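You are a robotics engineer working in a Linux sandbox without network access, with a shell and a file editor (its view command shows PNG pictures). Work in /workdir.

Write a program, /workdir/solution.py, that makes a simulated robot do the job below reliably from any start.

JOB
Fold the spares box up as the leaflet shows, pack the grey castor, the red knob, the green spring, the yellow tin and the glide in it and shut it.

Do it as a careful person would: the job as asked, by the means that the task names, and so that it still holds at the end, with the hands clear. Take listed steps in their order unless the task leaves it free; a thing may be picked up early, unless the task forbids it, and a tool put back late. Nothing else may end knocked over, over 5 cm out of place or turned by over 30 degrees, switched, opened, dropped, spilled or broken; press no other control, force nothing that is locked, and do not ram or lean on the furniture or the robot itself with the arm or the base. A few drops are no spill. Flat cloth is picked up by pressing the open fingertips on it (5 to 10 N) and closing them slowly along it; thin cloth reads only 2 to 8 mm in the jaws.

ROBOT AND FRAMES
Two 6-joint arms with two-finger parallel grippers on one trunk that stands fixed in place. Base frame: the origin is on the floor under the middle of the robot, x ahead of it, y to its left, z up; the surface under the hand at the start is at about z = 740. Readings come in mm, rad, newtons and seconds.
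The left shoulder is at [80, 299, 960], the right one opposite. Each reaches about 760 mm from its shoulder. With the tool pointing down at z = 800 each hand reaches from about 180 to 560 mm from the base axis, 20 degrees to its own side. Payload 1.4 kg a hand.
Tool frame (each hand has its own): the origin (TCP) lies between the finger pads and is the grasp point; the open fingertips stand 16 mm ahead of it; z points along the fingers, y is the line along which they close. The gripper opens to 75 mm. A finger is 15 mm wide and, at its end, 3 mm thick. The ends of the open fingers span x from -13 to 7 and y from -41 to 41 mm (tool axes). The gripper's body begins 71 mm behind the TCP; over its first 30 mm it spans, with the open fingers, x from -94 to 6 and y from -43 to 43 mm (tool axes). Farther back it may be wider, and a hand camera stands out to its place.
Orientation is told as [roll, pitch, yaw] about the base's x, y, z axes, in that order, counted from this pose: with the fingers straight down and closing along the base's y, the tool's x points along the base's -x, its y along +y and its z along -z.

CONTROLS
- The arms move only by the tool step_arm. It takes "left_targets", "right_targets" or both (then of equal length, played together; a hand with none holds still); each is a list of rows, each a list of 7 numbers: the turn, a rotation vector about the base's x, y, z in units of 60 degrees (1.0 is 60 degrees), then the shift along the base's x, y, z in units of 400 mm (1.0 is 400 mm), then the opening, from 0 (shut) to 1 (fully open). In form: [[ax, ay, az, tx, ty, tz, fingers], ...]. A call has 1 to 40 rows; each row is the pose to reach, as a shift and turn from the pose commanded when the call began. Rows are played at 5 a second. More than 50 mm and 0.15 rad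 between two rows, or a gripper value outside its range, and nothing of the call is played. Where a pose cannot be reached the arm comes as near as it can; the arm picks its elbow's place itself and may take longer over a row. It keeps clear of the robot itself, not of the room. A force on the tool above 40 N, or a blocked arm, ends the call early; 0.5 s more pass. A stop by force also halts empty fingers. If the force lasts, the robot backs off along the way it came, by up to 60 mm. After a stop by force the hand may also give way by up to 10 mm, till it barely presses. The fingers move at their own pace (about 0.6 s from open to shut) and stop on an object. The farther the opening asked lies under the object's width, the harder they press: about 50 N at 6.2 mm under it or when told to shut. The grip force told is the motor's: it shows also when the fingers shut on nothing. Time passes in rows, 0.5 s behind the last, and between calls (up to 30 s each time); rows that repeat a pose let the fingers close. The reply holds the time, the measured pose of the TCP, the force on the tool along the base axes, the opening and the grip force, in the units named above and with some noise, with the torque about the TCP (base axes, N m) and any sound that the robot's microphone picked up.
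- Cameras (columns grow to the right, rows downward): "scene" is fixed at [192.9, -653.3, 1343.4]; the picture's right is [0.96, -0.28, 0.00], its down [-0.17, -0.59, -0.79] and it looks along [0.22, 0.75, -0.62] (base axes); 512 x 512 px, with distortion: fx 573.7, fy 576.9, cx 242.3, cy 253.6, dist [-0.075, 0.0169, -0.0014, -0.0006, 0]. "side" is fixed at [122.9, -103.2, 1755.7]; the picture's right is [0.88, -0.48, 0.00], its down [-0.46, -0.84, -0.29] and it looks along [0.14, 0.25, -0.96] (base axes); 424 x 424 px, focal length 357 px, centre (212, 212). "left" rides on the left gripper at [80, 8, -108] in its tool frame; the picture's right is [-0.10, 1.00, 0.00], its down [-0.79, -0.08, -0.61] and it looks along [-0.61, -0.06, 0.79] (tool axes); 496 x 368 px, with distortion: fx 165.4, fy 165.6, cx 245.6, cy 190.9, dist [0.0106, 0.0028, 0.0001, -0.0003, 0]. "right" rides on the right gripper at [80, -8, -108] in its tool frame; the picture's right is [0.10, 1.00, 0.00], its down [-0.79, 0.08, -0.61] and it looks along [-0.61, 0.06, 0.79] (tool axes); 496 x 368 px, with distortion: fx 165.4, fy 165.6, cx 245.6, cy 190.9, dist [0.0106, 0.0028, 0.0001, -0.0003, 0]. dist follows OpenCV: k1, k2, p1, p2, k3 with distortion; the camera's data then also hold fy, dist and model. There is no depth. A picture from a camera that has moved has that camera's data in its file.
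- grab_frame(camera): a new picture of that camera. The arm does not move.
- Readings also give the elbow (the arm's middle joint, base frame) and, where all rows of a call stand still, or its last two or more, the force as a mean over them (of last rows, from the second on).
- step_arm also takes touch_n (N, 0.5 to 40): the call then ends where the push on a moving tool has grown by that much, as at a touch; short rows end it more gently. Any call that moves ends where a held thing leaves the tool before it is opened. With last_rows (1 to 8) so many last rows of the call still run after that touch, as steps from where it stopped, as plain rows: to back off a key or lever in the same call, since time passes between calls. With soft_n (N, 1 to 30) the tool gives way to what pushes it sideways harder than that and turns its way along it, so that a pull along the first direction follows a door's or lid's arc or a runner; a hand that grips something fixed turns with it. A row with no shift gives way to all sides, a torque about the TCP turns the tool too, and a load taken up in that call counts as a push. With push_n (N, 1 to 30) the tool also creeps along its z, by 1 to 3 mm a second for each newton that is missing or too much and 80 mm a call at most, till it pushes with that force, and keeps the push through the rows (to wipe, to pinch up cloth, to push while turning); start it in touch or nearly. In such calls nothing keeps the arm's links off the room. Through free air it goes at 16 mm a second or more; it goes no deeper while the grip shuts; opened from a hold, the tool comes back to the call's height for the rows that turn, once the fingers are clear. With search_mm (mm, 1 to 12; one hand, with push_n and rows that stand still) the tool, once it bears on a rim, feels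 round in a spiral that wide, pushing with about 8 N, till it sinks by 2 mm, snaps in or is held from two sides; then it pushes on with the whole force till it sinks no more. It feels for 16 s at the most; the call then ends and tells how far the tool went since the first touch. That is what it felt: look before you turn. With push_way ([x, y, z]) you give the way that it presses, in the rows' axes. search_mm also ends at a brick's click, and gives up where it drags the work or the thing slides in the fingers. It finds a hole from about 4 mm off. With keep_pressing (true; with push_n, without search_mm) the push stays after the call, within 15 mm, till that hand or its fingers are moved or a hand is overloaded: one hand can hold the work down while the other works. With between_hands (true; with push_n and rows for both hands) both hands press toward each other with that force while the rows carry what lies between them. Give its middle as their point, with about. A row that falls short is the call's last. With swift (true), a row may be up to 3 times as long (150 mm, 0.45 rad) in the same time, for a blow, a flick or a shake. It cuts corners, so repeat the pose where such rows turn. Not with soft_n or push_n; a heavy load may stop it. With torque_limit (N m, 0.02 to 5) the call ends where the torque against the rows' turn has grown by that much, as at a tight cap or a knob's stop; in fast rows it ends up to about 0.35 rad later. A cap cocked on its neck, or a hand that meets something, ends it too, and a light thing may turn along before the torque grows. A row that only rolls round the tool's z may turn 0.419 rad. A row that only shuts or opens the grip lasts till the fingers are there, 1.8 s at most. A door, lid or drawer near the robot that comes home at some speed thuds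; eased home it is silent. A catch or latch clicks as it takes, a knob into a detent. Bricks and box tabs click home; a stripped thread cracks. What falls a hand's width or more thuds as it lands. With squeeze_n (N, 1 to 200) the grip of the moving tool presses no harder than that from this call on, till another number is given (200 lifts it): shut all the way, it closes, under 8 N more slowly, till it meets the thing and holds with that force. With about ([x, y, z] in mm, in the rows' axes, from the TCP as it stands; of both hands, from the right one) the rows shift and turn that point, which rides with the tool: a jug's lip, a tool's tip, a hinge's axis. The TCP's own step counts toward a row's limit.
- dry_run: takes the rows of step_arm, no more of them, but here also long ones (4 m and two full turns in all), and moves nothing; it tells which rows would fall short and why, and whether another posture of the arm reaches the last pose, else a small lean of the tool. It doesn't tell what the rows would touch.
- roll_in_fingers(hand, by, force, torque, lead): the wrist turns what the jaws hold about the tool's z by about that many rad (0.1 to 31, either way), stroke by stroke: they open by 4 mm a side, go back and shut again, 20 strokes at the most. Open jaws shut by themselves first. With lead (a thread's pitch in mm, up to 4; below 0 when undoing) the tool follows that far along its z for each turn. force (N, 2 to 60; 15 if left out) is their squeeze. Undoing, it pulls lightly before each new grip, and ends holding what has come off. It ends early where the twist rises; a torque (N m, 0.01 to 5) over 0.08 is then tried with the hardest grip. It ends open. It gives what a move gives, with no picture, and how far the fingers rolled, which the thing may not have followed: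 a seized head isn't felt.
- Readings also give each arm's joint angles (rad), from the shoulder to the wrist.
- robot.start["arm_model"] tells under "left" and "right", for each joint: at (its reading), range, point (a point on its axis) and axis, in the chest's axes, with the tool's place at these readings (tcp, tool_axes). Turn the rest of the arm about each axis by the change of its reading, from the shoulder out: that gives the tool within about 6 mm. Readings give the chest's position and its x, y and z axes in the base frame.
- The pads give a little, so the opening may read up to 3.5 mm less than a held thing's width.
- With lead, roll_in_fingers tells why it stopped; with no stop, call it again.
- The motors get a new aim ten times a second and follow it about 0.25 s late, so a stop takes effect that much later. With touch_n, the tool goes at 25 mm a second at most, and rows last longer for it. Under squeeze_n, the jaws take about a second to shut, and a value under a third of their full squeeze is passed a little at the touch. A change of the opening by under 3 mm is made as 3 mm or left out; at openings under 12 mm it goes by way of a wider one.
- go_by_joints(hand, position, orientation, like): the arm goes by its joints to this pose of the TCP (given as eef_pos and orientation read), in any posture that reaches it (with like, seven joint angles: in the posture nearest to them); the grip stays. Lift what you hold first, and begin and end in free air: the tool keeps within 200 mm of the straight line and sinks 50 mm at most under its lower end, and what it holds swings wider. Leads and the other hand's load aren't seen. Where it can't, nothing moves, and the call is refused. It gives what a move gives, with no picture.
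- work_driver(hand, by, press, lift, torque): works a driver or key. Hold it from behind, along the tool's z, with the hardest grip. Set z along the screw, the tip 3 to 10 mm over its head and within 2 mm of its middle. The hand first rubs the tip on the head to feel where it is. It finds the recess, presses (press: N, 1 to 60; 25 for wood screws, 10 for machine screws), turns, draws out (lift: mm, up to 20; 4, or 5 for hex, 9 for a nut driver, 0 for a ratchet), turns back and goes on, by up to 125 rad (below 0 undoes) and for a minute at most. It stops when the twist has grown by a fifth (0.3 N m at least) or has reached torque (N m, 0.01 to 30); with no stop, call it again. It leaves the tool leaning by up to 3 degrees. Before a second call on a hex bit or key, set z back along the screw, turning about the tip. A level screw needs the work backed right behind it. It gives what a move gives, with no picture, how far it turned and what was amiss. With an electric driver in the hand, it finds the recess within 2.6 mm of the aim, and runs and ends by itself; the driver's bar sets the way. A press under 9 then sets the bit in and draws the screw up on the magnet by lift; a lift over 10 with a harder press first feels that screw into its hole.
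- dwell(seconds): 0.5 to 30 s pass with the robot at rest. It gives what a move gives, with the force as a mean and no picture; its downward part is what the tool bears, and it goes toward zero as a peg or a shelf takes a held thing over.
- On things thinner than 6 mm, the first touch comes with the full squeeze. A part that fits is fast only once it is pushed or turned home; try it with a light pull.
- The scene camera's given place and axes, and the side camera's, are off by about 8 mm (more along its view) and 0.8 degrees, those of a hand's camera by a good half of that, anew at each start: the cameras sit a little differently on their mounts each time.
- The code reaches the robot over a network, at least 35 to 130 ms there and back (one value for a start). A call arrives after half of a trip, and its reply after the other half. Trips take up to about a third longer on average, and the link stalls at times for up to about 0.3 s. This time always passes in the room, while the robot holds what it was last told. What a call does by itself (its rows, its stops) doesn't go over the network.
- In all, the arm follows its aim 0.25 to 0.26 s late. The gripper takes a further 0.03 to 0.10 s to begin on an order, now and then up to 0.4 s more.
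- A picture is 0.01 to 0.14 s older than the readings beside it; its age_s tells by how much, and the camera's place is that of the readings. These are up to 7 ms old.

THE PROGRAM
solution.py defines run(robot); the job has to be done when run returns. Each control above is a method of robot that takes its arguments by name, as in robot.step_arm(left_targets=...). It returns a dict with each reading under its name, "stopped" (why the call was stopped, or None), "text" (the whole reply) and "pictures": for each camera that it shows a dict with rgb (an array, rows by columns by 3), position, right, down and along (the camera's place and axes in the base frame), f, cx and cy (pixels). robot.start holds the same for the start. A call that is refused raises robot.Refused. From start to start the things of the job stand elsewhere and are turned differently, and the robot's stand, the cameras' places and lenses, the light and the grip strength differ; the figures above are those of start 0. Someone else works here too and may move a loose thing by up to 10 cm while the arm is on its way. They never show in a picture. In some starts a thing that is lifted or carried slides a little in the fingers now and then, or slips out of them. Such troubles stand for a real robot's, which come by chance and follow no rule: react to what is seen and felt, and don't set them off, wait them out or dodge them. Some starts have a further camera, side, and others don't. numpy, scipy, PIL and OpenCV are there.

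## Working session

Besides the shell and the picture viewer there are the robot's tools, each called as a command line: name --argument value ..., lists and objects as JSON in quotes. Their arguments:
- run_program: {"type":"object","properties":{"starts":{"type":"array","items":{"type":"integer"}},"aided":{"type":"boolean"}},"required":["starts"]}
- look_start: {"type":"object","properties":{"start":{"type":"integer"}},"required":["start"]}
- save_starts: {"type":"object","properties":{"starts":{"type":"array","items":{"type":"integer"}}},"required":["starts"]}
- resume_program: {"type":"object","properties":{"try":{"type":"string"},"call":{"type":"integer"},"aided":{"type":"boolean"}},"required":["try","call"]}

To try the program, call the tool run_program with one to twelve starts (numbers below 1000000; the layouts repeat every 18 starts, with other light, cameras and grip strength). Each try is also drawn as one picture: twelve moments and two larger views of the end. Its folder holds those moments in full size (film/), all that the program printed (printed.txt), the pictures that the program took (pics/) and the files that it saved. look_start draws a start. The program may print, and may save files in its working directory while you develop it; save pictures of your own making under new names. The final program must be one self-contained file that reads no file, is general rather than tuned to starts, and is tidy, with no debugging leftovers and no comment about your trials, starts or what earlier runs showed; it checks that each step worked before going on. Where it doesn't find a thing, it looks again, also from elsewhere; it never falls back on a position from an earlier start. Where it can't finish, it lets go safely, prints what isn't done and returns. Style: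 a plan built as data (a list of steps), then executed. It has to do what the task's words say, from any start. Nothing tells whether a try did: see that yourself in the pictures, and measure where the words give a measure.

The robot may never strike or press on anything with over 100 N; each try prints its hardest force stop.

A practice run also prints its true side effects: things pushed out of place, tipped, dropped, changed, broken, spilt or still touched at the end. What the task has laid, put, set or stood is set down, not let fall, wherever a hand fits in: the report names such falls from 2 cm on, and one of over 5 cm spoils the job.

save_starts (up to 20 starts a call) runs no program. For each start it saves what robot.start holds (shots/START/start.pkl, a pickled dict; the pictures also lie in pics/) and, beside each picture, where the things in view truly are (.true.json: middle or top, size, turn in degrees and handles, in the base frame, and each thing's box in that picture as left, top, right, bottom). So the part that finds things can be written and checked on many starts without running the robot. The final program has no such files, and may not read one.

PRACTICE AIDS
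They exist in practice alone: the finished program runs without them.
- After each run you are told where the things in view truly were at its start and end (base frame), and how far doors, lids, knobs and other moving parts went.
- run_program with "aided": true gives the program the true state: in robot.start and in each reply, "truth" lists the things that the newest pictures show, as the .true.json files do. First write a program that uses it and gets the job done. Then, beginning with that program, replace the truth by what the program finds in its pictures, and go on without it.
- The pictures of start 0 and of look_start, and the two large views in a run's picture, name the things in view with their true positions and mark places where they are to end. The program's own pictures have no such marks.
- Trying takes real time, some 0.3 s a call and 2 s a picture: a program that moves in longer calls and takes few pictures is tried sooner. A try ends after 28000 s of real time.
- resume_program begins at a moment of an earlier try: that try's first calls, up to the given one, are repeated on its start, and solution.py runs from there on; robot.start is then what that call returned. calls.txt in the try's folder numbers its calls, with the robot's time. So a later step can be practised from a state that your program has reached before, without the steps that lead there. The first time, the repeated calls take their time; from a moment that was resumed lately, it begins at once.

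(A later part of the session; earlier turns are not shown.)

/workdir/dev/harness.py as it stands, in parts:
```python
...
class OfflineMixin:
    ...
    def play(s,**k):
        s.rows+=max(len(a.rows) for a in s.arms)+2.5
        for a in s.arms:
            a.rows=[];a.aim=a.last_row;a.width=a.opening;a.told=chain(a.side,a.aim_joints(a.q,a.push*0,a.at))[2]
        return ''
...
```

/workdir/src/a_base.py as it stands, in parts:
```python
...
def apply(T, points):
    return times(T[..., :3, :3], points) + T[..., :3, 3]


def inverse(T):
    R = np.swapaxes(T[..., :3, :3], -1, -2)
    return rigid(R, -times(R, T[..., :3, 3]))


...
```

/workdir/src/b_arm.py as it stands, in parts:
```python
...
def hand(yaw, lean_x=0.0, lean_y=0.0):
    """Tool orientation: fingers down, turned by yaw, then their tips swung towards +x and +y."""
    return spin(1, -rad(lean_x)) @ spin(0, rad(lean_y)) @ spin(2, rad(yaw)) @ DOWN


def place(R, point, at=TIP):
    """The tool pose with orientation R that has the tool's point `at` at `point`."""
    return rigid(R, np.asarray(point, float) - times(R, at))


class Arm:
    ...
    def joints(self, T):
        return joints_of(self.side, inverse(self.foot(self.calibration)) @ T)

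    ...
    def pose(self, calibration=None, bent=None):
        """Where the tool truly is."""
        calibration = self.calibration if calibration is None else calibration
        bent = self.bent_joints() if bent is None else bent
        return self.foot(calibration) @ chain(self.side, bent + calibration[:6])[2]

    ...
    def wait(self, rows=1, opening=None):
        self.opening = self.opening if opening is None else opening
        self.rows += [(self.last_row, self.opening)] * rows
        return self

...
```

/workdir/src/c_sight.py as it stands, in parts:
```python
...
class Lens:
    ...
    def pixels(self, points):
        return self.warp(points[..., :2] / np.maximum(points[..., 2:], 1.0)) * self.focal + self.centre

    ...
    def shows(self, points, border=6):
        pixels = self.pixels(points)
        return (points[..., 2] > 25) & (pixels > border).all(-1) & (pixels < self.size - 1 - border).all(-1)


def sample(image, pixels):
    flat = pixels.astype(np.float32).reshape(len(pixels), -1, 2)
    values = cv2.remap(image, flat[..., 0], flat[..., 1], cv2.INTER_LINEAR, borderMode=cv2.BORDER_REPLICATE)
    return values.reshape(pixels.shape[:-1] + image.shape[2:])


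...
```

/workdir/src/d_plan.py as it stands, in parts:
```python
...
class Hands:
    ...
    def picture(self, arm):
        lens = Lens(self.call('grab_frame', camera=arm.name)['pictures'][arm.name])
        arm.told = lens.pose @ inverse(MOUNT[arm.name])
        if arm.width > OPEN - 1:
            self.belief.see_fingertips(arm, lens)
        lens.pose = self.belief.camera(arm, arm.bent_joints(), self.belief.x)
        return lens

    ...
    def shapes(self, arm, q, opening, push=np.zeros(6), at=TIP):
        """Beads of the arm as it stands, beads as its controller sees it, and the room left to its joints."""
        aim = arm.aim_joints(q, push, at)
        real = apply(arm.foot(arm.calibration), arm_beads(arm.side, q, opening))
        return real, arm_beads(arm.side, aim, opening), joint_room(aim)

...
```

run_program --starts '[6,9,10,11,12,13,14,15,16,17]'

```text
start 6: the program ran to its end; ended at 11 s after 12 calls; force stops 0; side effects: none; picture: runs/058_start6/film.png
truly, at the start (base frame, mm): spares box middle [499.0, -163.0, 741.0], turned -2.0 degrees; grey castor middle [400.0, -400.0, 760.0], turned -85.0 degrees; spares box inside top [499.0, -161.0, 743.0], turned -2.0 degrees; red knob middle [696.0, -206.0, 756.0], turned 164.0 degrees; green spring middle [550.0, -446.0, 753.0], turned -159.0 degrees; yellow tin middle [391.0, 208.0, 751.0], turned -20.0 degrees; glide middle [525.0, 245.0, 760.0], turned -133.0 degrees; spares box left front ear middle [373.0, -261.0, 741.0], turned to -0.0 degrees (shut 90.0, open 0.0); grey castor wheels middle [377.0, -402.0, 760.0], turned to -0.0 degrees (shut 0.0, open 360.0); spares box left side middle [376.0, -159.0, 741.0], turned to 0.0 degrees (shut 90.0, open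 0.0); spares box front wall middle [496.0, -266.0, 741.0], turned to -0.0 degrees (shut 90.0, open 0.0); spares box wall top middle [495.0, -296.0, 741.0], turned to -0.0 degrees (shut 90.0, open 0.0); spares box left lid wing middle [393.0, 45.0, 741.0], turned to 0.0 degrees (shut 90.0, open 0.0); spares box inner wall middle [494.0, -325.0, 741.0], turned to -0.0 degrees (shut 90.0, open 0.0); spares box left back ear middle [379.0, -56.0, 741.0], turned to 0.0 degrees (shut 90.0, open 0.0); spares box lid middle [505.0, 39.0, 741.0], turned to 0.0 degrees (shut 90.0, open 0.0)
truly, at the end (base frame, mm): spares box middle [499.0, -163.0, 741.0], turned -2.0 degrees; grey castor middle [400.0, -400.0, 760.0], turned -85.0 degrees; spares box inside top [499.0, -161.0, 743.0], turned -2.0 degrees; red knob middle [696.0, -206.0, 756.0], turned 164.0 degrees; green spring middle [550.0, -446.0, 753.0], turned -159.0 degrees; yellow tin middle [391.0, 208.0, 751.0], turned -20.0 degrees; glide middle [525.0, 245.0, 760.0], turned -133.0 degrees; grey castor wheels middle [377.0, -402.0, 760.0], turned to -0.0 degrees (shut 0.0, open 360.0); spares box inner wall middle [494.0, -325.0, 741.0], turned to -0.0 degrees (shut 90.0, open 0.0); spares box wall top middle [495.0, -296.0, 741.0], turned to -0.0 degrees (shut 90.0, open 0.0); spares box left front ear middle [373.0, -261.0, 741.0], turned to -0.0 degrees (shut 90.0, open 0.0); spares box front wall middle [496.0, -266.0, 741.0], turned to -0.0 degrees (shut 90.0, open 0.0); spares box right front ear middle [619.0, -269.0, 741.0], turned to -0.0 degrees (shut 90.0, open 0.0); spares box left side middle [376.0, -159.0, 741.0], turned to 0.0 degrees (shut 90.0, open 0.0); spares box lid flap middle [508.0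, 132.0, 741.0], turned to 0.0 degrees (shut 90.0, open 0.0); spares box right side middle [622.0, -166.0, 741.0], turned to 0.0 degrees (shut 90.0, open 0.0)
truly, parts that move: spares box left front ear turns from 90 (shut) to 0 (open) degrees: -0 at the start, -0 to -0 on the way, -0 at the end; grey castor wheels turns from 0 (shut) to 360 (open) degrees: -0 at the start, -0 to -0 on the way, -0 at the end; spares box left side turns from 90 (shut) to 0 (open) degrees: 0 at the start, 0 to 0 on the way, 0 at the end; spares box front wall turns from 90 (shut) to 0 (open) degrees: -0 at the start, -0 to -0 on the way, -0 at the end; spares box wall top turns from 90 (shut) to 0 (open) degrees: -0 at the start, -0 to -0 on the way, -0 at the end; spares box left lid wing turns from 90 (shut) to 0 (open) degrees: 0 at the start, 0 to 0 on the way, 0 at the end; spares box inner wall turns from 90 (shut) to 0 (open) degrees: -0 at the start, -0 to -0 on the way, -0 at the end; spares box left back ear turns from 90 (shut) to 0 (open) degrees: 0 at the start, 0 to 0 on the way, 0 at the end

start 9: the program ran to its end; ended at 11 s after 12 calls; force stops 0; side effects: none; picture: runs/058_start9/film.png
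truly, at the start (base frame, mm): spares box middle [378.0, -168.0, 741.0], turned 4.0 degrees; grey castor middle [300.0, -400.0, 760.0], turned -85.0 degrees; spares box inside top [378.0, -166.0, 743.0], turned 4.0 degrees; red knob middle [467.0, -464.0, 756.0], turned 51.0 degrees; green spring middle [485.0, -385.0, 753.0], turned 165.0 degrees; yellow tin middle [252.0, 238.0, 751.0], turned -111.0 degrees; glide middle [535.0, 230.0, 760.0], turned 148.0 degrees; grey castor wheels middle [277.0, -402.0, 760.0], turned to -0.0 degrees (shut 0.0, open 360.0); spares box left lid wing middle [252.0, 28.0, 741.0], turned to 0.0 degrees (shut 90.0, open 0.0); spares box left front ear middle [262.0, -279.0, 741.0], turned to -0.0 degrees (shut 90.0, open 0.0); spares box lid middle [364.0, 33.0, 741.0], turned to 0.0 degrees (shut 90.0, open 0.0); spares box inner wall middle [389.0, -330.0, 741.0], turned to -0.0 degrees (shut 90.0, open 0.0); spares box wall top middle [387.0, -301.0, 741.0], turned to -0.0 degrees (shut 90.0, open 0.0); spares box left back ear middle [248.0, -74.0, 741.0], turned to 0.0 degrees (shut 90.0, open 0.0); spares box front wall middle [385.0, -271.0, 741.0], turned to -0.0 degrees (shut 90.0, open 0.0); spares box lid flap middle [357.0, 126.0, 741.0], turned to 0.0 degrees (shut 90.0, open 0.0)
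truly, at the end (base frame, mm): spares box middle [378.0, -168.0, 741.0], turned 4.0 degrees; grey castor middle [300.0, -400.0, 760.0], turned -85.0 degrees; spares box inside top [378.0, -166.0, 743.0], turned 4.0 degrees; red knob middle [467.0, -464.0, 756.0], turned 51.0 degrees; green spring middle [485.0, -385.0, 753.0], turned 165.0 degrees; yellow tin middle [252.0, 238.0, 751.0], turned -111.0 degrees; glide middle [535.0, 230.0, 760.0], turned 148.0 degrees; spares box inner wall middle [389.0, -330.0, 741.0], turned to -0.0 degrees (shut 90.0, open 0.0); spares box wall top middle [387.0, -301.0, 741.0], turned to -0.0 degrees (shut 90.0, open 0.0); spares box front wall middle [385.0, -271.0, 741.0], turned to -0.0 degrees (shut 90.0, open 0.0); grey castor wheels middle [277.0, -402.0, 760.0], turned to -0.0 degrees (shut 0.0, open 360.0); spares box right front ear middle [507.0, -262.0, 741.0], turned to -0.0 degrees (shut 90.0, open 0.0); spares box left front ear middle [262.0, -279.0, 741.0], turned to -0.0 degrees (shut 90.0, open 0.0); spares box right side middle [501.0, -159.0, 741.0], turned to 0.0 degrees (shut 90.0, open 0.0); spares box lid flap middle [357.0, 126.0, 741.0], turned to 0.0 degrees (shut 90.0, open 0.0); spares box left side middle [255.0, -176.0, 741.0], turned to 0.0 degrees (shut 90.0, open 0.0)
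truly, parts that move: grey castor wheels turns from 0 (shut) to 360 (open) degrees: -0 at the start, -0 to -0 on the way, -0 at the end; spares box left lid wing turns from 90 (shut) to 0 (open) degrees: 0 at the start, 0 to 0 on the way, 0 at the end; spares box left front ear turns from 90 (shut) to 0 (open) degrees: -0 at the start, -0 to -0 on the way, -0 at the end; spares box lid turns from 90 (shut) to 0 (open) degrees: 0 at the start, 0 to 0 on the way, 0 at the end; spares box inner wall turns from 90 (shut) to 0 (open) degrees: -0 at the start, -0 to -0 on the way, -0 at the end; spares box wall top turns from 90 (shut) to 0 (open) degrees: -0 at the start, -0 to -0 on the way, -0 at the end; spares box left back ear turns from 90 (shut) to 0 (open) degrees: 0 at the start, 0 to 0 on the way, 0 at the end; spares box front wall turns from 90 (shut) to 0 (open) degrees: -0 at the start, -0 to -0 on the way, -0 at the end

start 10: the program ran to its end; ended at 10 s after 12 calls; force stops 0; side effects: none; picture: runs/058_start10/film.png
truly, at the start (base frame, mm): spares box middle [323.0, -126.0, 741.0], turned -28.0 degrees; grey castor middle [250.0, -400.0, 760.0], turned -85.0 degrees; spares box inside top [324.0, -125.0, 743.0], turned -28.0 degrees; red knob middle [483.0, -357.0, 756.0], turned 10.0 degrees; green spring middle [420.0, -428.0, 753.0], turned -57.0 degrees; yellow tin middle [321.0, 231.0, 751.0], turned -59.0 degrees; glide middle [473.0, 258.0, 760.0], turned -170.0 degrees; spares box left back ear middle [262.0, 22.0, 741.0], turned to 0.0 degrees (shut 90.0, open 0.0); spares box left lid wing middle [319.0, 107.0, 741.0], turned to 0.0 degrees (shut 90.0, open 0.0); spares box left side middle [214.0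, -69.0, 741.0], turned to 0.0 degrees (shut 90.0, open 0.0); spares box back wall middle [371.0, -35.0, 741.0], turned to -0.0 degrees (shut 90.0, open 0.0); grey castor wheels middle [227.0, -402.0, 760.0], turned to -0.0 degrees (shut 0.0, open 360.0); spares box inner wall middle [248.0, -270.0, 741.0], turned to -0.0 degrees (shut 90.0, open 0.0); spares box wall top middle [262.0, -244.0, 741.0], turned to -0.0 degrees (shut 90.0, open 0.0); spares box front wall middle [275.0, -218.0, 741.0], turned to -0.0 degrees (shut 90.0, open 0.0); spares box lid middle [417.0, 52.0, 741.0], turned to 0.0 degrees (shut 90.0, open 0.0)
truly, at the end (base frame, mm): spares box middle [323.0, -126.0, 741.0], turned -28.0 degrees; grey castor middle [250.0, -400.0, 760.0], turned -85.0 degrees; spares box inside top [324.0, -125.0, 743.0], turned -28.0 degrees; red knob middle [483.0, -357.0, 756.0], turned 10.0 degrees; green spring middle [420.0, -428.0, 753.0], turned -57.0 degrees; yellow tin middle [321.0, 231.0, 751.0], turned -59.0 degrees; glide middle [473.0, 258.0, 760.0], turned -170.0 degrees; spares box right front ear middle [385.0, -274.0, 741.0], turned to -0.0 degrees (shut 90.0, open 0.0); grey castor wheels middle [227.0, -402.0, 760.0], turned to -0.0 degrees (shut 0.0, open 360.0); spares box right side middle [432.0, -183.0, 741.0], turned to 0.0 degrees (shut 90.0, open 0.0); spares box inner wall middle [248.0, -270.0, 741.0], turned to -0.0 degrees (shut 90.0, open 0.0); spares box wall top middle [262.0, -244.0, 741.0], turned to -0.0 degrees (shut 90.0, open 0.0); spares box front wall middle [275.0, -218.0, 741.0], turned to -0.0 degrees (shut 90.0, open 0.0); spares box lid flap middle [460.0, 135.0, 741.0], turned to 0.0 degrees (shut 90.0, open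 0.0); spares box right back ear middle [480.0, -93.0, 741.0], turned to 0.0 degrees (shut 90.0, open 0.0); spares box left lid wing middle [319.0, 107.0, 741.0], turned to 0.0 degrees (shut 90.0, open 0.0)
truly, parts that move: spares box left back ear turns from 90 (shut) to 0 (open) degrees: 0 at the start, 0 to 0 on the way, 0 at the end; spares box left lid wing turns from 90 (shut) to 0 (open) degrees: 0 at the start, 0 to 0 on the way, 0 at the end; spares box left side turns from 90 (shut) to 0 (open) degrees: 0 at the start, 0 to 0 on the way, 0 at the end; spares box back wall turns from 90 (shut) to 0 (open) degrees: -0 at the start, -0 to -0 on the way, -0 at the end; grey castor wheels turns from 0 (shut) to 360 (open) degrees: -0 at the start, -0 to -0 on the way, -0 at the end; spares box inner wall turns from 90 (shut) to 0 (open) degrees: -0 at the start, -0 to -0 on the way, -0 at the end; spares box wall top turns from 90 (shut) to 0 (open) degrees: -0 at the start, -0 to -0 on the way, -0 at the end; spares box front wall turns from 90 (shut) to 0 (open) degrees: -0 at the start, -0 to -0 on the way, -0 at the end

start 11: the program ran to its end; ended at 11 s after 12 calls; force stops 0; side effects: none; picture: runs/058_start11/film.png
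truly, at the start (base frame, mm): spares box middle [344.0, 61.0, 741.0], turned -9.0 degrees; grey castor middle [250.0, -200.0, 760.0], turned -85.0 degrees; spares box inside top [344.0, 63.0, 743.0], turned -9.0 degrees; red knob middle [464.0, -136.0, 756.0], turned 41.0 degrees; green spring middle [344.0, -249.0, 753.0], turned 155.0 degrees; yellow tin middle [313.0, 448.0, 751.0], turned -13.0 degrees; glide middle [220.0, 286.0, 760.0], turned 9.0 degrees; spares box back wall middle [361.0, 163.0, 741.0], turned to -0.0 degrees (shut 90.0, open 0.0); spares box inner wall middle [317.0, -99.0, 741.0], turned to -0.0 degrees (shut 90.0, open 0.0); spares box wall top middle [322.0, -70.0, 741.0], turned to -0.0 degrees (shut 90.0, open 0.0); spares box lid middle [377.0, 260.0, 741.0], turned to 0.0 degrees (shut 90.0, open 0.0); spares box front wall middle [327.0, -40.0, 741.0], turned to -0.0 degrees (shut 90.0, open 0.0); spares box left front ear middle [206.0, -19.0, 741.0], turned to -0.0 degrees (shut 90.0, open 0.0); grey castor wheels middle [227.0, -202.0, 760.0], turned to -0.0 degrees (shut 0.0, open 360.0); spares box left back ear middle [240.0, 183.0, 741.0], turned to 0.0 degrees (shut 90.0, open 0.0); spares box left lid wing middle [267.0, 282.0, 741.0], turned to 0.0 degrees (shut 90.0, open 0.0)
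truly, at the end (base frame, mm): spares box middle [344.0, 61.0, 741.0], turned -9.0 degrees; grey castor middle [250.0, -200.0, 760.0], turned -85.0 degrees; spares box inside top [344.0, 63.0, 743.0], turned -9.0 degrees; red knob middle [464.0, -136.0, 756.0], turned 41.0 degrees; green spring middle [344.0, -249.0, 753.0], turned 155.0 degrees; yellow tin middle [313.0, 448.0, 751.0], turned -13.0 degrees; glide middle [220.0, 286.0, 760.0], turned 9.0 degrees; spares box lid flap middle [392.0, 352.0, 741.0], turned to 0.0 degrees (shut 90.0, open 0.0); spares box lid middle [377.0, 260.0, 741.0], turned to 0.0 degrees (shut 90.0, open 0.0); spares box right lid wing middle [488.0, 245.0, 741.0], turned to 0.0 degrees (shut 90.0, open 0.0); spares box left lid wing middle [267.0, 282.0, 741.0], turned to 0.0 degrees (shut 90.0, open 0.0); spares box back wall middle [361.0, 163.0, 741.0], turned to -0.0 degrees (shut 90.0, open 0.0); grey castor wheels middle [227.0, -202.0, 760.0], turned to -0.0 degrees (shut 0.0, open 360.0); spares box right back ear middle [482.0, 142.0, 741.0], turned to 0.0 degrees (shut 90.0, open 0.0); spares box left back ear middle [240.0, 183.0, 741.0], turned to 0.0 degrees (shut 90.0, open 0.0); spares box inner wall middle [317.0, -99.0, 741.0], turned to -0.0 degrees (shut 90.0, open 0.0)
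truly, parts that move: spares box back wall turns from 90 (shut) to 0 (open) degrees: -0 at the start, -0 to -0 on the way, -0 at the end; spares box inner wall turns from 90 (shut) to 0 (open) degrees: -0 at the start, -0 to -0 on the way, -0 at the end; spares box wall top turns from 90 (shut) to 0 (open) degrees: -0 at the start, -0 to -0 on the way, -0 at the end; spares box lid turns from 90 (shut) to 0 (open) degrees: 0 at the start, 0 to 0 on the way, 0 at the end; spares box front wall turns from 90 (shut) to 0 (open) degrees: -0 at the start, -0 to -0 on the way, -0 at the end; spares box left front ear turns from 90 (shut) to 0 (open) degrees: -0 at the start, -0 to -0 on the way, -0 at the end; grey castor wheels turns from 0 (shut) to 360 (open) degrees: -0 at the start, -0 to -0 on the way, -0 at the end; spares box left back ear turns from 90 (shut) to 0 (open) degrees: 0 at the start, 0 to 0 on the way, 0 at the end

start 12: the program ran to its end; ended at 10 s after 12 calls; force stops 0; side effects: none; picture: runs/058_start12/film.png
truly, at the start (base frame, mm): spares box middle [434.0, -121.0, 741.0], turned -15.0 degrees; grey castor middle [300.0, -350.0, 760.0], turned -85.0 degrees; spares box inside top [434.0, -119.0, 743.0], turned -15.0 degrees; red knob middle [593.0, -403.0, 756.0], turned 113.0 degrees; green spring middle [312.0, -456.0, 753.0], turned -137.0 degrees; yellow tin middle [345.0, 323.0, 751.0], turned -83.0 degrees; glide middle [546.0, 264.0, 760.0], turned -96.0 degrees; spares box left front ear middle [288.0, -189.0, 741.0], turned to -0.0 degrees (shut 90.0, open 0.0); spares box left back ear middle [341.0, 10.0, 741.0], turned to 0.0 degrees (shut 90.0, open 0.0); spares box wall top middle [399.0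, -250.0, 741.0], turned to -0.0 degrees (shut 90.0, open 0.0); spares box front wall middle [407.0, -221.0, 741.0], turned to -0.0 degrees (shut 90.0, open 0.0); spares box inner wall middle [392.0, -278.0, 741.0], turned to -0.0 degrees (shut 90.0, open 0.0); grey castor wheels middle [277.0, -352.0, 760.0], turned to -0.0 degrees (shut 0.0, open 360.0); spares box left lid wing middle [378.0, 105.0, 741.0], turned to 0.0 degrees (shut 90.0, open 0.0); spares box left side middle [315.0, -89.0, 741.0], turned to 0.0 degrees (shut 90.0, open 0.0); spares box back wall middle [460.0, -21.0, 741.0], turned to -0.0 degrees (shut 90.0, open 0.0)
truly, at the end (base frame, mm): spares box middle [434.0, -121.0, 741.0], turned -15.0 degrees; grey castor middle [300.0, -350.0, 760.0], turned -85.0 degrees; spares box inside top [434.0, -119.0, 743.0], turned -15.0 degrees; red knob middle [593.0, -403.0, 756.0], turned 113.0 degrees; green spring middle [312.0, -456.0, 753.0], turned -137.0 degrees; yellow tin middle [345.0, 323.0, 751.0], turned -83.0 degrees; glide middle [546.0, 264.0, 760.0], turned -96.0 degrees; spares box inner wall middle [392.0, -278.0, 741.0], turned to -0.0 degrees (shut 90.0, open 0.0); grey castor wheels middle [277.0, -352.0, 760.0], turned to -0.0 degrees (shut 0.0, open 360.0); spares box wall top middle [399.0, -250.0, 741.0], turned to -0.0 degrees (shut 90.0, open 0.0); spares box front wall middle [407.0, -221.0, 741.0], turned to -0.0 degrees (shut 90.0, open 0.0); spares box right front ear middle [526.0, -252.0, 741.0], turned to -0.0 degrees (shut 90.0, open 0.0); spares box lid flap middle [510.0, 164.0, 741.0], turned to 0.0 degrees (shut 90.0, open 0.0); spares box left front ear middle [288.0, -189.0, 741.0], turned to -0.0 degrees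 (shut 90.0, open 0.0); spares box right side middle [553.0, -153.0, 741.0], turned to 0.0 degrees (shut 90.0, open 0.0); spares box left lid wing middle [378.0, 105.0, 741.0], turned to 0.0 degrees (shut 90.0, open 0.0)
truly, parts that move: spares box left front ear turns from 90 (shut) to 0 (open) degrees: -0 at the start, -0 to -0 on the way, -0 at the end; spares box left back ear turns from 90 (shut) to 0 (open) degrees: 0 at the start, 0 to 0 on the way, 0 at the end; spares box wall top turns from 90 (shut) to 0 (open) degrees: -0 at the start, -0 to -0 on the way, -0 at the end; spares box front wall turns from 90 (shut) to 0 (open) degrees: -0 at the start, -0 to -0 on the way, -0 at the end; spares box inner wall turns from 90 (shut) to 0 (open) degrees: -0 at the start, -0 to -0 on the way, -0 at the end; grey castor wheels turns from 0 (shut) to 360 (open) degrees: -0 at the start, -0 to -0 on the way, -0 at the end; spares box left lid wing turns from 90 (shut) to 0 (open) degrees: 0 at the start, 0 to 0 on the way, 0 at the end; spares box left side turns from 90 (shut) to 0 (open) degrees: 0 at the start, 0 to 0 on the way, 0 at the end

start 13: the program ran to its end; ended at 10 s after 12 calls; force stops 0; side effects: none; picture: runs/058_start13/film.png
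truly, at the start (base frame, mm): spares box middle [447.0, -7.0, 741.0], turned -8.0 degrees; grey castor middle [350.0, -300.0, 760.0], turned -85.0 degrees; spares box inside top [447.0, -6.0, 743.0], turned -8.0 degrees; red knob middle [505.0, -276.0, 756.0], turned -177.0 degrees; green spring middle [330.0, -375.0, 753.0], turned -130.0 degrees; yellow tin middle [299.0, 302.0, 751.0], turned 9.0 degrees; glide middle [272.0, 389.0, 760.0], turned 79.0 degrees; spares box left back ear middle [340.0, 112.0, 741.0], turned to 0.0 degrees (shut 90.0, open 0.0); spares box inner wall middle [423.0, -168.0, 741.0], turned to -0.0 degrees (shut 90.0, open 0.0); spares box wall top middle [427.0, -139.0, 741.0], turned to -0.0 degrees (shut 90.0, open 0.0); spares box left front ear middle [310.0, -91.0, 741.0], turned to -0.0 degrees (shut 90.0, open 0.0); spares box front wall middle [432.0, -110.0, 741.0], turned to -0.0 degrees (shut 90.0, open 0.0); spares box left side middle [325.0, 11.0, 741.0], turned to 0.0 degrees (shut 90.0, open 0.0); grey castor wheels middle [327.0, -302.0, 760.0], turned to -0.0 degrees (shut 0.0, open 360.0); spares box left lid wing middle [366.0, 211.0, 741.0], turned to 0.0 degrees (shut 90.0, open 0.0); spares box back wall middle [462.0, 95.0, 741.0], turned to -0.0 degrees (shut 90.0, open 0.0)
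truly, at the end (base frame, mm): spares box middle [447.0, -7.0, 741.0], turned -8.0 degrees; grey castor middle [350.0, -300.0, 760.0], turned -85.0 degrees; spares box inside top [447.0, -6.0, 743.0], turned -8.0 degrees; red knob middle [505.0, -276.0, 756.0], turned -177.0 degrees; green spring middle [330.0, -375.0, 753.0], turned -130.0 degrees; yellow tin middle [299.0, 302.0, 751.0], turned 9.0 degrees; glide middle [272.0, 389.0, 760.0], turned 79.0 degrees; grey castor wheels middle [327.0, -302.0, 760.0], turned to -0.0 degrees (shut 0.0, open 360.0); spares box lid flap middle [490.0, 284.0, 741.0], turned to 0.0 degrees (shut 90.0, open 0.0); spares box left lid wing middle [366.0, 211.0, 741.0], turned to 0.0 degrees (shut 90.0, open 0.0); spares box lid middle [477.0, 192.0, 741.0], turned to 0.0 degrees (shut 90.0, open 0.0); spares box inner wall middle [423.0, -168.0, 741.0], turned to -0.0 degrees (shut 90.0, open 0.0); spares box wall top middle [427.0, -139.0, 741.0], turned to -0.0 degrees (shut 90.0, open 0.0); spares box right lid wing middle [588.0, 178.0, 741.0], turned to 0.0 degrees (shut 90.0, open 0.0); spares box front wall middle [432.0, -110.0, 741.0], turned to -0.0 degrees (shut 90.0, open 0.0); spares box left back ear middle [340.0, 112.0, 741.0], turned to 0.0 degrees (shut 90.0, open 0.0)
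truly, parts that move: spares box left back ear turns from 90 (shut) to 0 (open) degrees: 0 at the start, 0 to 0 on the way, 0 at the end; spares box inner wall turns from 90 (shut) to 0 (open) degrees: -0 at the start, -0 to -0 on the way, -0 at the end; spares box wall top turns from 90 (shut) to 0 (open) degrees: -0 at the start, -0 to -0 on the way, -0 at the end; spares box left front ear turns from 90 (shut) to 0 (open) degrees: -0 at the start, -0 to -0 on the way, -0 at the end; spares box front wall turns from 90 (shut) to 0 (open) degrees: -0 at the start, -0 to -0 on the way, -0 at the end; spares box left side turns from 90 (shut) to 0 (open) degrees: 0 at the start, 0 to 0 on the way, 0 at the end; grey castor wheels turns from 0 (shut) to 360 (open) degrees: -0 at the start, -0 to -0 on the way, -0 at the end; spares box left lid wing turns from 90 (shut) to 0 (open) degrees: 0 at the start, 0 to 0 on the way, 0 at the end

start 14: the program ran to its end; ended at 11 s after 12 calls; force stops 0; side effects: none; picture: runs/058_start14/film.png
truly, at the start (base frame, mm): spares box middle [268.0, 21.0, 741.0], turned -162.0 degrees; grey castor middle [250.0, -400.0, 760.0], turned -85.0 degrees; spares box inside top [269.0, 20.0, 743.0], turned -162.0 degrees; red knob middle [434.0, -331.0, 756.0], turned -102.0 degrees; green spring middle [317.0, -380.0, 753.0], turned -16.0 degrees; yellow tin middle [531.0, 150.0, 751.0], turned -129.0 degrees; glide middle [439.0, 222.0, 760.0], turned -160.0 degrees; grey castor wheels middle [227.0, -402.0, 760.0], turned to -0.0 degrees (shut 0.0, open 360.0); spares box inner wall middle [218.0, 176.0, 741.0], turned to -0.0 degrees (shut 90.0, open 0.0); spares box left front ear middle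 [353.0, 157.0, 741.0], turned to -0.0 degrees (shut 90.0, open 0.0); spares box wall top middle [227.0, 148.0, 741.0], turned to -0.0 degrees (shut 90.0, open 0.0); spares box front wall middle [236.0, 120.0, 741.0], turned to -0.0 degrees (shut 90.0, open 0.0); spares box lid flap middle [360.0, -259.0, 741.0], turned to 0.0 degrees (shut 90.0, open 0.0); spares box right lid wing middle [225.0, -208.0, 741.0], turned to 0.0 degrees (shut 90.0, open 0.0); spares box left side middle [385.0, 60.0, 741.0], turned to 0.0 degrees (shut 90.0, open 0.0); spares box right front ear middle [119.0, 81.0, 741.0], turned to -0.0 degrees (shut 90.0, open 0.0)
truly, at the end (base frame, mm): spares box middle [268.0, 21.0, 741.0], turned -162.0 degrees; grey castor middle [250.0, -400.0, 760.0], turned -85.0 degrees; spares box inside top [269.0, 20.0, 743.0], turned -162.0 degrees; red knob middle [434.0, -331.0, 756.0], turned -102.0 degrees; green spring middle [317.0, -380.0, 753.0], turned -16.0 degrees; yellow tin middle [531.0, 150.0, 751.0], turned -129.0 degrees; glide middle [439.0, 222.0, 760.0], turned -160.0 degrees; spares box lid flap middle [360.0, -259.0, 741.0], turned to 0.0 degrees (shut 90.0, open 0.0); grey castor wheels middle [227.0, -402.0, 760.0], turned to -0.0 degrees (shut 0.0, open 360.0); spares box lid middle [331.0, -170.0, 741.0], turned to 0.0 degrees (shut 90.0, open 0.0); spares box left front ear middle [353.0, 157.0, 741.0], turned to -0.0 degrees (shut 90.0, open 0.0); spares box left lid wing middle [438.0, -138.0, 741.0], turned to 0.0 degrees (shut 90.0, open 0.0); leaflet middle [627.0, -127.0, 873.0], turned -89.0 degrees; spares box right lid wing middle [225.0, -208.0, 741.0], turned to 0.0 degrees (shut 90.0, open 0.0); spares box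 inner wall middle [218.0, 176.0, 741.0], turned to -0.0 degrees (shut 90.0, open 0.0); spares box wall top middle [227.0, 148.0, 741.0], turned to -0.0 degrees (shut 90.0, open 0.0)
truly, parts that move: grey castor wheels turns from 0 (shut) to 360 (open) degrees: -0 at the start, -0 to -0 on the way, -0 at the end; spares box inner wall turns from 90 (shut) to 0 (open) degrees: -0 at the start, -0 to -0 on the way, -0 at the end; spares box left front ear turns from 90 (shut) to 0 (open) degrees: -0 at the start, -0 to -0 on the way, -0 at the end; spares box wall top turns from 90 (shut) to 0 (open) degrees: -0 at the start, -0 to -0 on the way, -0 at the end; spares box front wall turns from 90 (shut) to 0 (open) degrees: -0 at the start, -0 to -0 on the way, -0 at the end; spares box lid flap turns from 90 (shut) to 0 (open) degrees: 0 at the start, 0 to 0 on the way, 0 at the end; spares box right lid wing turns from 90 (shut) to 0 (open) degrees: 0 at the start, 0 to 0 on the way, 0 at the end; spares box left side turns from 90 (shut) to 0 (open) degrees: 0 at the start, 0 to 0 on the way, 0 at the end

start 15: the program ran to its end; ended at 10 s after 12 calls; force stops 0; side effects: none; picture: runs/058_start15/film.png
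truly, at the start (base frame, mm): spares box middle [410.0, 18.0, 741.0], turned -3.0 degrees; grey castor middle [350.0, -250.0, 760.0], turned -85.0 degrees; spares box inside top [410.0, 20.0, 743.0], turned -3.0 degrees; red knob middle [559.0, -187.0, 756.0], turned -100.0 degrees; green spring middle [476.0, -321.0, 753.0], turned 34.0 degrees; yellow tin middle [597.0, 285.0, 751.0], turned 161.0 degrees; glide middle [469.0, 457.0, 760.0], turned -27.0 degrees; grey castor wheels middle [327.0, -252.0, 760.0], turned to -0.0 degrees (shut 0.0, open 360.0); spares box lid flap middle [426.0, 312.0, 741.0], turned to 0.0 degrees (shut 90.0, open 0.0); spares box left lid wing middle [309.0, 229.0, 741.0], turned to 0.0 degrees (shut 90.0, open 0.0); spares box lid middle [421.0, 219.0, 741.0], turned to 0.0 degrees (shut 90.0, open 0.0); spares box left back ear middle [293.0, 127.0, 741.0], turned to 0.0 degrees (shut 90.0, open 0.0); spares box inner wall middle [401.0, -144.0, 741.0], turned to -0.0 degrees (shut 90.0, open 0.0); spares box wall top middle [402.0, -115.0, 741.0], turned to -0.0 degrees (shut 90.0, open 0.0); spares box right lid wing middle [533.0, 216.0, 741.0], turned to 0.0 degrees (shut 90.0, open 0.0); spares box back wall middle [416.0, 121.0, 741.0], turned to -0.0 degrees (shut 90.0, open 0.0)
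truly, at the end (base frame, mm): spares box middle [410.0, 18.0, 741.0], turned -3.0 degrees; grey castor middle [350.0, -250.0, 760.0], turned -85.0 degrees; spares box inside top [410.0, 20.0, 743.0], turned -3.0 degrees; red knob middle [559.0, -187.0, 756.0], turned -100.0 degrees; green spring middle [476.0, -321.0, 753.0], turned 34.0 degrees; yellow tin middle [597.0, 285.0, 751.0], turned 161.0 degrees; glide middle [469.0, 457.0, 760.0], turned -27.0 degrees; spares box lid flap middle [426.0, 312.0, 741.0], turned to 0.0 degrees (shut 90.0, open 0.0); grey castor wheels middle [327.0, -252.0, 760.0], turned to -0.0 degrees (shut 0.0, open 360.0); spares box lid middle [421.0, 219.0, 741.0], turned to 0.0 degrees (shut 90.0, open 0.0); spares box left lid wing middle [309.0, 229.0, 741.0], turned to 0.0 degrees (shut 90.0, open 0.0); spares box right lid wing middle [533.0, 216.0, 741.0], turned to 0.0 degrees (shut 90.0, open 0.0); spares box inner wall middle [401.0, -144.0, 741.0], turned to -0.0 degrees (shut 90.0, open 0.0); spares box back wall middle [416.0, 121.0, 741.0], turned to -0.0 degrees (shut 90.0, open 0.0); spares box wall top middle [402.0, -115.0, 741.0], turned to -0.0 degrees (shut 90.0, open 0.0); spares box left back ear middle [293.0, 127.0, 741.0], turned to 0.0 degrees (shut 90.0, open 0.0)
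truly, parts that move: grey castor wheels turns from 0 (shut) to 360 (open) degrees: -0 at the start, -0 to -0 on the way, -0 at the end; spares box lid flap turns from 90 (shut) to 0 (open) degrees: 0 at the start, 0 to 0 on the way, 0 at the end; spares box left lid wing turns from 90 (shut) to 0 (open) degrees: 0 at the start, 0 to 0 on the way, 0 at the end; spares box lid turns from 90 (shut) to 0 (open) degrees: 0 at the start, 0 to 0 on the way, 0 at the end; spares box left back ear turns from 90 (shut) to 0 (open) degrees: 0 at the start, 0 to 0 on the way, 0 at the end; spares box inner wall turns from 90 (shut) to 0 (open) degrees: -0 at the start, -0 to -0 on the way, -0 at the end; spares box wall top turns from 90 (shut) to 0 (open) degrees: -0 at the start, -0 to -0 on the way, -0 at the end; spares box right lid wing turns from 90 (shut) to 0 (open) degrees: 0 at the start, 0 to 0 on the way, 0 at the end

start 16: the program ran to its end; ended at 11 s after 12 calls; force stops 0; side effects: none; picture: runs/058_start16/film.png
truly, at the start (base frame, mm): spares box middle [466.0, -51.0, 741.0], turned -11.0 degrees; grey castor middle [400.0, -300.0, 760.0], turned -85.0 degrees; spares box inside top [466.0, -49.0, 743.0], turned -11.0 degrees; red knob middle [651.0, -110.0, 756.0], turned -63.0 degrees; green spring middle [583.0, -326.0, 753.0], turned -16.0 degrees; yellow tin middle [384.0, 265.0, 751.0], turned -85.0 degrees; glide middle [417.0, 354.0, 760.0], turned 125.0 degrees; spares box left back ear middle [365.0, 74.0, 741.0], turned to 0.0 degrees (shut 90.0, open 0.0); spares box left lid wing middle [396.0, 171.0, 741.0], turned to 0.0 degrees (shut 90.0, open 0.0); spares box left side middle [345.0, -27.0, 741.0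], turned to 0.0 degrees (shut 90.0, open 0.0); spares box back wall middle [486.0, 50.0, 741.0], turned to -0.0 degrees (shut 90.0, open 0.0); spares box lid middle [505.0, 146.0, 741.0], turned to 0.0 degrees (shut 90.0, open 0.0); spares box lid flap middle [523.0, 238.0, 741.0], turned to 0.0 degrees (shut 90.0, open 0.0); grey castor wheels middle [377.0, -302.0, 760.0], turned to -0.0 degrees (shut 0.0, open 360.0); spares box left front ear middle [325.0, -128.0, 741.0], turned to -0.0 degrees (shut 90.0, open 0.0); spares box right lid wing middle [616.0, 127.0, 741.0], turned to 0.0 degrees (shut 90.0, open 0.0)
truly, at the end (base frame, mm): spares box middle [466.0, -51.0, 741.0], turned -11.0 degrees; grey castor middle [400.0, -300.0, 760.0], turned -85.0 degrees; spares box inside top [466.0, -49.0, 743.0], turned -11.0 degrees; red knob middle [651.0, -110.0, 756.0], turned -63.0 degrees; green spring middle [583.0, -326.0, 753.0], turned -16.0 degrees; yellow tin middle [384.0, 265.0, 751.0], turned -85.0 degrees; glide middle [417.0, 354.0, 760.0], turned 125.0 degrees; grey castor wheels middle [377.0, -302.0, 760.0], turned to -0.0 degrees (shut 0.0, open 360.0); spares box lid flap middle [523.0, 238.0, 741.0], turned to 0.0 degrees (shut 90.0, open 0.0); spares box inner wall middle [434.0, -210.0, 741.0], turned to -0.0 degrees (shut 90.0, open 0.0); spares box wall top middle [439.0, -182.0, 741.0], turned to -0.0 degrees (shut 90.0, open 0.0); spares box left lid wing middle [396.0, 171.0, 741.0], turned to 0.0 degrees (shut 90.0, open 0.0); spares box front wall middle [445.0, -152.0, 741.0], turned to -0.0 degrees (shut 90.0, open 0.0); spares box lid middle [505.0, 146.0, 741.0], turned to 0.0 degrees (shut 90.0, open 0.0); spares box right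 front ear middle [566.0, -176.0, 741.0], turned to -0.0 degrees (shut 90.0, open 0.0); spares box left front ear middle [325.0, -128.0, 741.0], turned to -0.0 degrees (shut 90.0, open 0.0)
truly, parts that move: spares box left back ear turns from 90 (shut) to 0 (open) degrees: 0 at the start, 0 to 0 on the way, 0 at the end; spares box left lid wing turns from 90 (shut) to 0 (open) degrees: 0 at the start, 0 to 0 on the way, 0 at the end; spares box left side turns from 90 (shut) to 0 (open) degrees: 0 at the start, 0 to 0 on the way, 0 at the end; spares box back wall turns from 90 (shut) to 0 (open) degrees: -0 at the start, -0 to -0 on the way, -0 at the end; spares box lid turns from 90 (shut) to 0 (open) degrees: 0 at the start, 0 to 0 on the way, 0 at the end; spares box lid flap turns from 90 (shut) to 0 (open) degrees: 0 at the start, 0 to 0 on the way, 0 at the end; grey castor wheels turns from 0 (shut) to 360 (open) degrees: -0 at the start, -0 to -0 on the way, -0 at the end; spares box left front ear turns from 90 (shut) to 0 (open) degrees: -0 at the start, -0 to -0 on the way, -0 at the end

start 17: the program ran to its end; ended at 11 s after 12 calls; force stops 0; side effects: none; picture: runs/058_start17/film.png
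truly, at the start (base frame, mm): spares box middle [384.0, -124.0, 741.0], turned 17.0 degrees; grey castor middle [300.0, -350.0, 760.0], turned -85.0 degrees; spares box inside top [383.0, -123.0, 743.0], turned 17.0 degrees; red knob middle [384.0, -390.0, 756.0], turned 180.0 degrees; green spring middle [577.0, -247.0, 753.0], turned -83.0 degrees; yellow tin middle [255.0, 276.0, 751.0], turned 34.0 degrees; glide middle [413.0, 353.0, 760.0], turned -17.0 degrees; spares box lid middle [325.0, 68.0, 741.0], turned to 0.0 degrees (shut 90.0, open 0.0); spares box left lid wing middle [216.0, 38.0, 741.0], turned to 0.0 degrees (shut 90.0, open 0.0); spares box wall top middle [423.0, -252.0, 741.0], turned to -0.0 degrees (shut 90.0, open 0.0); spares box front wall middle [414.0, -223.0, 741.0], turned to -0.0 degrees (shut 90.0, open 0.0); spares box left front ear middle [296.0, -259.0, 741.0], turned to -0.0 degrees (shut 90.0, open 0.0); spares box inner wall middle [431.0, -280.0, 741.0], turned to -0.0 degrees (shut 90.0, open 0.0); grey castor wheels middle [277.0, -352.0, 760.0], turned to -0.0 degrees (shut 0.0, open 360.0); spares box back wall middle [353.0, -26.0, 741.0], turned to -0.0 degrees (shut 90.0, open 0.0); spares box left back ear middle [236.0, -62.0, 741.0], turned to 0.0 degrees (shut 90.0, open 0.0)
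truly, at the end (base frame, mm): spares box middle [384.0, -124.0, 741.0], turned 17.0 degrees; grey castor middle [300.0, -350.0, 760.0], turned -85.0 degrees; spares box inside top [383.0, -123.0, 743.0], turned 17.0 degrees; red knob middle [384.0, -390.0, 756.0], turned 180.0 degrees; green spring middle [577.0, -247.0, 753.0], turned -83.0 degrees; yellow tin middle [255.0, 276.0, 751.0], turned 34.0 degrees; glide middle [413.0, 353.0, 760.0], turned -17.0 degrees; spares box inner wall middle [431.0, -280.0, 741.0], turned to -0.0 degrees (shut 90.0, open 0.0); grey castor wheels middle [277.0, -352.0, 760.0], turned to -0.0 degrees (shut 0.0, open 360.0); spares box wall top middle [423.0, -252.0, 741.0], turned to -0.0 degrees (shut 90.0, open 0.0); spares box front wall middle [414.0, -223.0, 741.0], turned to -0.0 degrees (shut 90.0, open 0.0); spares box left front ear middle [296.0, -259.0, 741.0], turned to -0.0 degrees (shut 90.0, open 0.0); spares box right front ear middle [531.0, -186.0, 741.0], turned to -0.0 degrees (shut 90.0, open 0.0); spares box lid flap middle [297.0, 157.0, 741.0], turned to 0.0 degrees (shut 90.0, open 0.0); spares box right lid wing middle [431.0, 104.0, 741.0], turned to 0.0 degrees (shut 90.0, open 0.0); spares box left side middle [266.0, -161.0, 741.0], turned to 0.0 degrees (shut 90.0, open 0.0)
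truly, parts that move: spares box lid turns from 90 (shut) to 0 (open) degrees: 0 at the start, 0 to 0 on the way, 0 at the end; spares box left lid wing turns from 90 (shut) to 0 (open) degrees: 0 at the start, 0 to 0 on the way, 0 at the end; spares box wall top turns from 90 (shut) to 0 (open) degrees: -0 at the start, -0 to -0 on the way, -0 at the end; spares box front wall turns from 90 (shut) to 0 (open) degrees: -0 at the start, -0 to -0 on the way, -0 at the end; spares box left front ear turns from 90 (shut) to 0 (open) degrees: -0 at the start, -0 to -0 on the way, -0 at the end; spares box inner wall turns from 90 (shut) to 0 (open) degrees: -0 at the start, -0 to -0 on the way, -0 at the end; grey castor wheels turns from 0 (shut) to 360 (open) degrees: -0 at the start, -0 to -0 on the way, -0 at the end; spares box back wall turns from 90 (shut) to 0 (open) degrees: -0 at the start, -0 to -0 on the way, -0 at the end
```

```bash
cd /workdir; cat > tmp/tape.py <<'E'
import sys; sys.path.insert(0,'/workdir/dev');sys.path.insert(0,'/workdir/tmp')
from harness import *
from top2 import truth
def tape(i):
    f=sorted(glob.glob(f'/workdir/runs/05[78]_start{i}/tape.pkl'))[-1];return pickle.load(open(f,'rb'))
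class Replay:
    class Refused(Exception): pass
    def __init__(s,i): s.start,s.t=tape(i);s.t=list(s.t)
    def step_arm(s,**k): return s.t.pop(0)
    def grab_frame(s,**k): return s.t.pop(0)
POSES=[((340,300,1010),0,5,0),((420,190,1020),-15,25,0),((380,170,960),-65,0,-5),((430,370,990),0,20,0)]
E
python3 - <<'E'
import sys; sys.path.insert(0,'/workdir/tmp')
from tape import *
s,t=tape(3)
ims=[list(r['pictures'].values())[0]['rgb'][...,::-1] for r in t if r.get('pictures')]
cv2.imwrite('tmp/a.png',cv2.resize(np.vstack([np.hstack(ims[k:k+2]) for k in range(0,8,2)]),None,fx=.85,fy=.85,interpolation=cv2.INTER_AREA))
E
```

```text
(no output)
```

View /workdir/tmp/a.png

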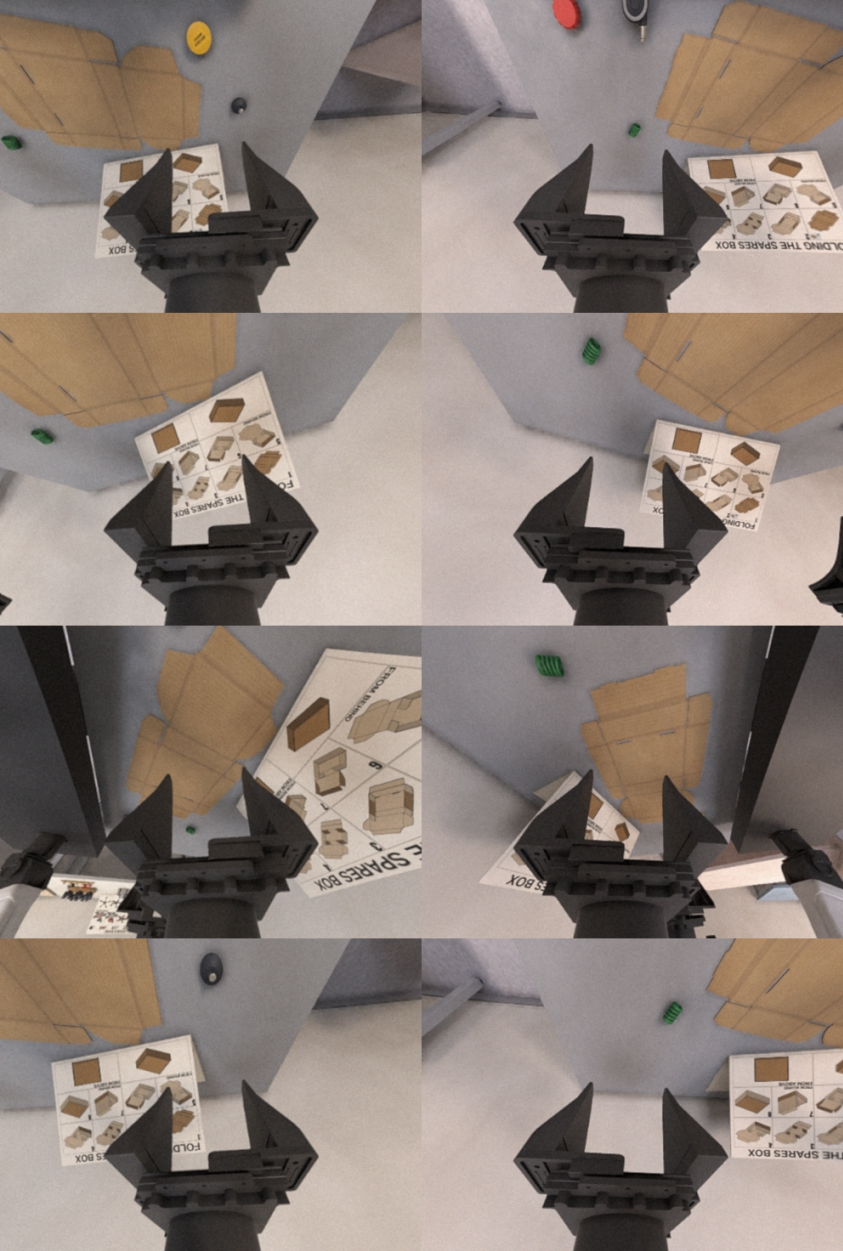

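```bash
cd /workdir; cat > tmp/ortho.py <<'E'
from tape import *
CELL=2.0
PLAN=np.stack(np.meshgrid(np.arange(80,860,CELL),np.arange(-640,640,CELL),indexing='ij'),-1)
def hidden(J,lens):
    rays=lens.rays(np.stack(np.meshgrid(*[np.arange(1.5,n,4) for n in lens.size]),-1))
    rays=rays/np.linalg.norm(rays,axis=-1,keepdims=True)
    m=np.zeros(rays.shape[:2],bool)
    for arm in J.arms:
        c=apply(inverse(lens.pose),J.shapes(arm,arm.joints(arm.pose()),arm.width)[0]);d=np.linalg.norm(c,axis=1)
        k=d>RADII+32
        m|=(rays@c[k].T>np.sqrt(d[k]**2-(RADII[k]+3+d[k]*.04)**2)).any(-1)
    n=SHELF[:,:3]@lens.pose[:3,:3];t=(SHELF[:,3]+12-SHELF[:,:3]@lens.pose[:3,3])/(rays@n.T);sl=rays@n.T
    m|=np.maximum(np.where(sl<0,t,-np.inf).max(-1),0)<np.where(sl>=0,t,np.inf).min(-1)
    return cv2.resize(m.astype('f4'),tuple(lens.size))
def ortho(lens,z):
    P=apply(inverse(lens.pose),vec(PLAN[...,0],PLAN[...,1],z));px=lens.pixels(P)
    return sample(lens.image,px),lens.shows(P,2)&(sample(lens.hid,px)<.01)
if __name__=='__main__':
    i=int(sys.argv[1]);J=Dev(Replay(i));ims=[]
    for p,yaw,lx,ly in POSES:
        for a in J.arms: a.go(place(hand(yaw*a.side,lx,ly*a.side),np.array(p)*[1,a.side,1]),step=45).wait(2)
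        J.play()
        for a in J.arms:
            L=J.picture(a);t=time.time();L.hid=hidden(J,L);rgb,ok=ortho(L,741);print(time.time()-t)
            ims.append((rgb*(ok[...,None]*.7+.3))[::-1,::-1,::-1].astype('u1'))
    cv2.imwrite('/workdir/tmp/a.png',cv2.resize(np.vstack([np.hstack(ims[k:k+2]) for k in range(0,8,2)]),None,fx=.7,fy=.7,interpolation=cv2.INTER_AREA))
E
cd tmp; python3 ortho.py 14
```

```text
0.06270003318786621
0.045813560485839844
0.052107810974121094
0.04736495018005371
0.04432559013366699
0.048824310302734375
0.049920082092285156
0.0438990592956543
```

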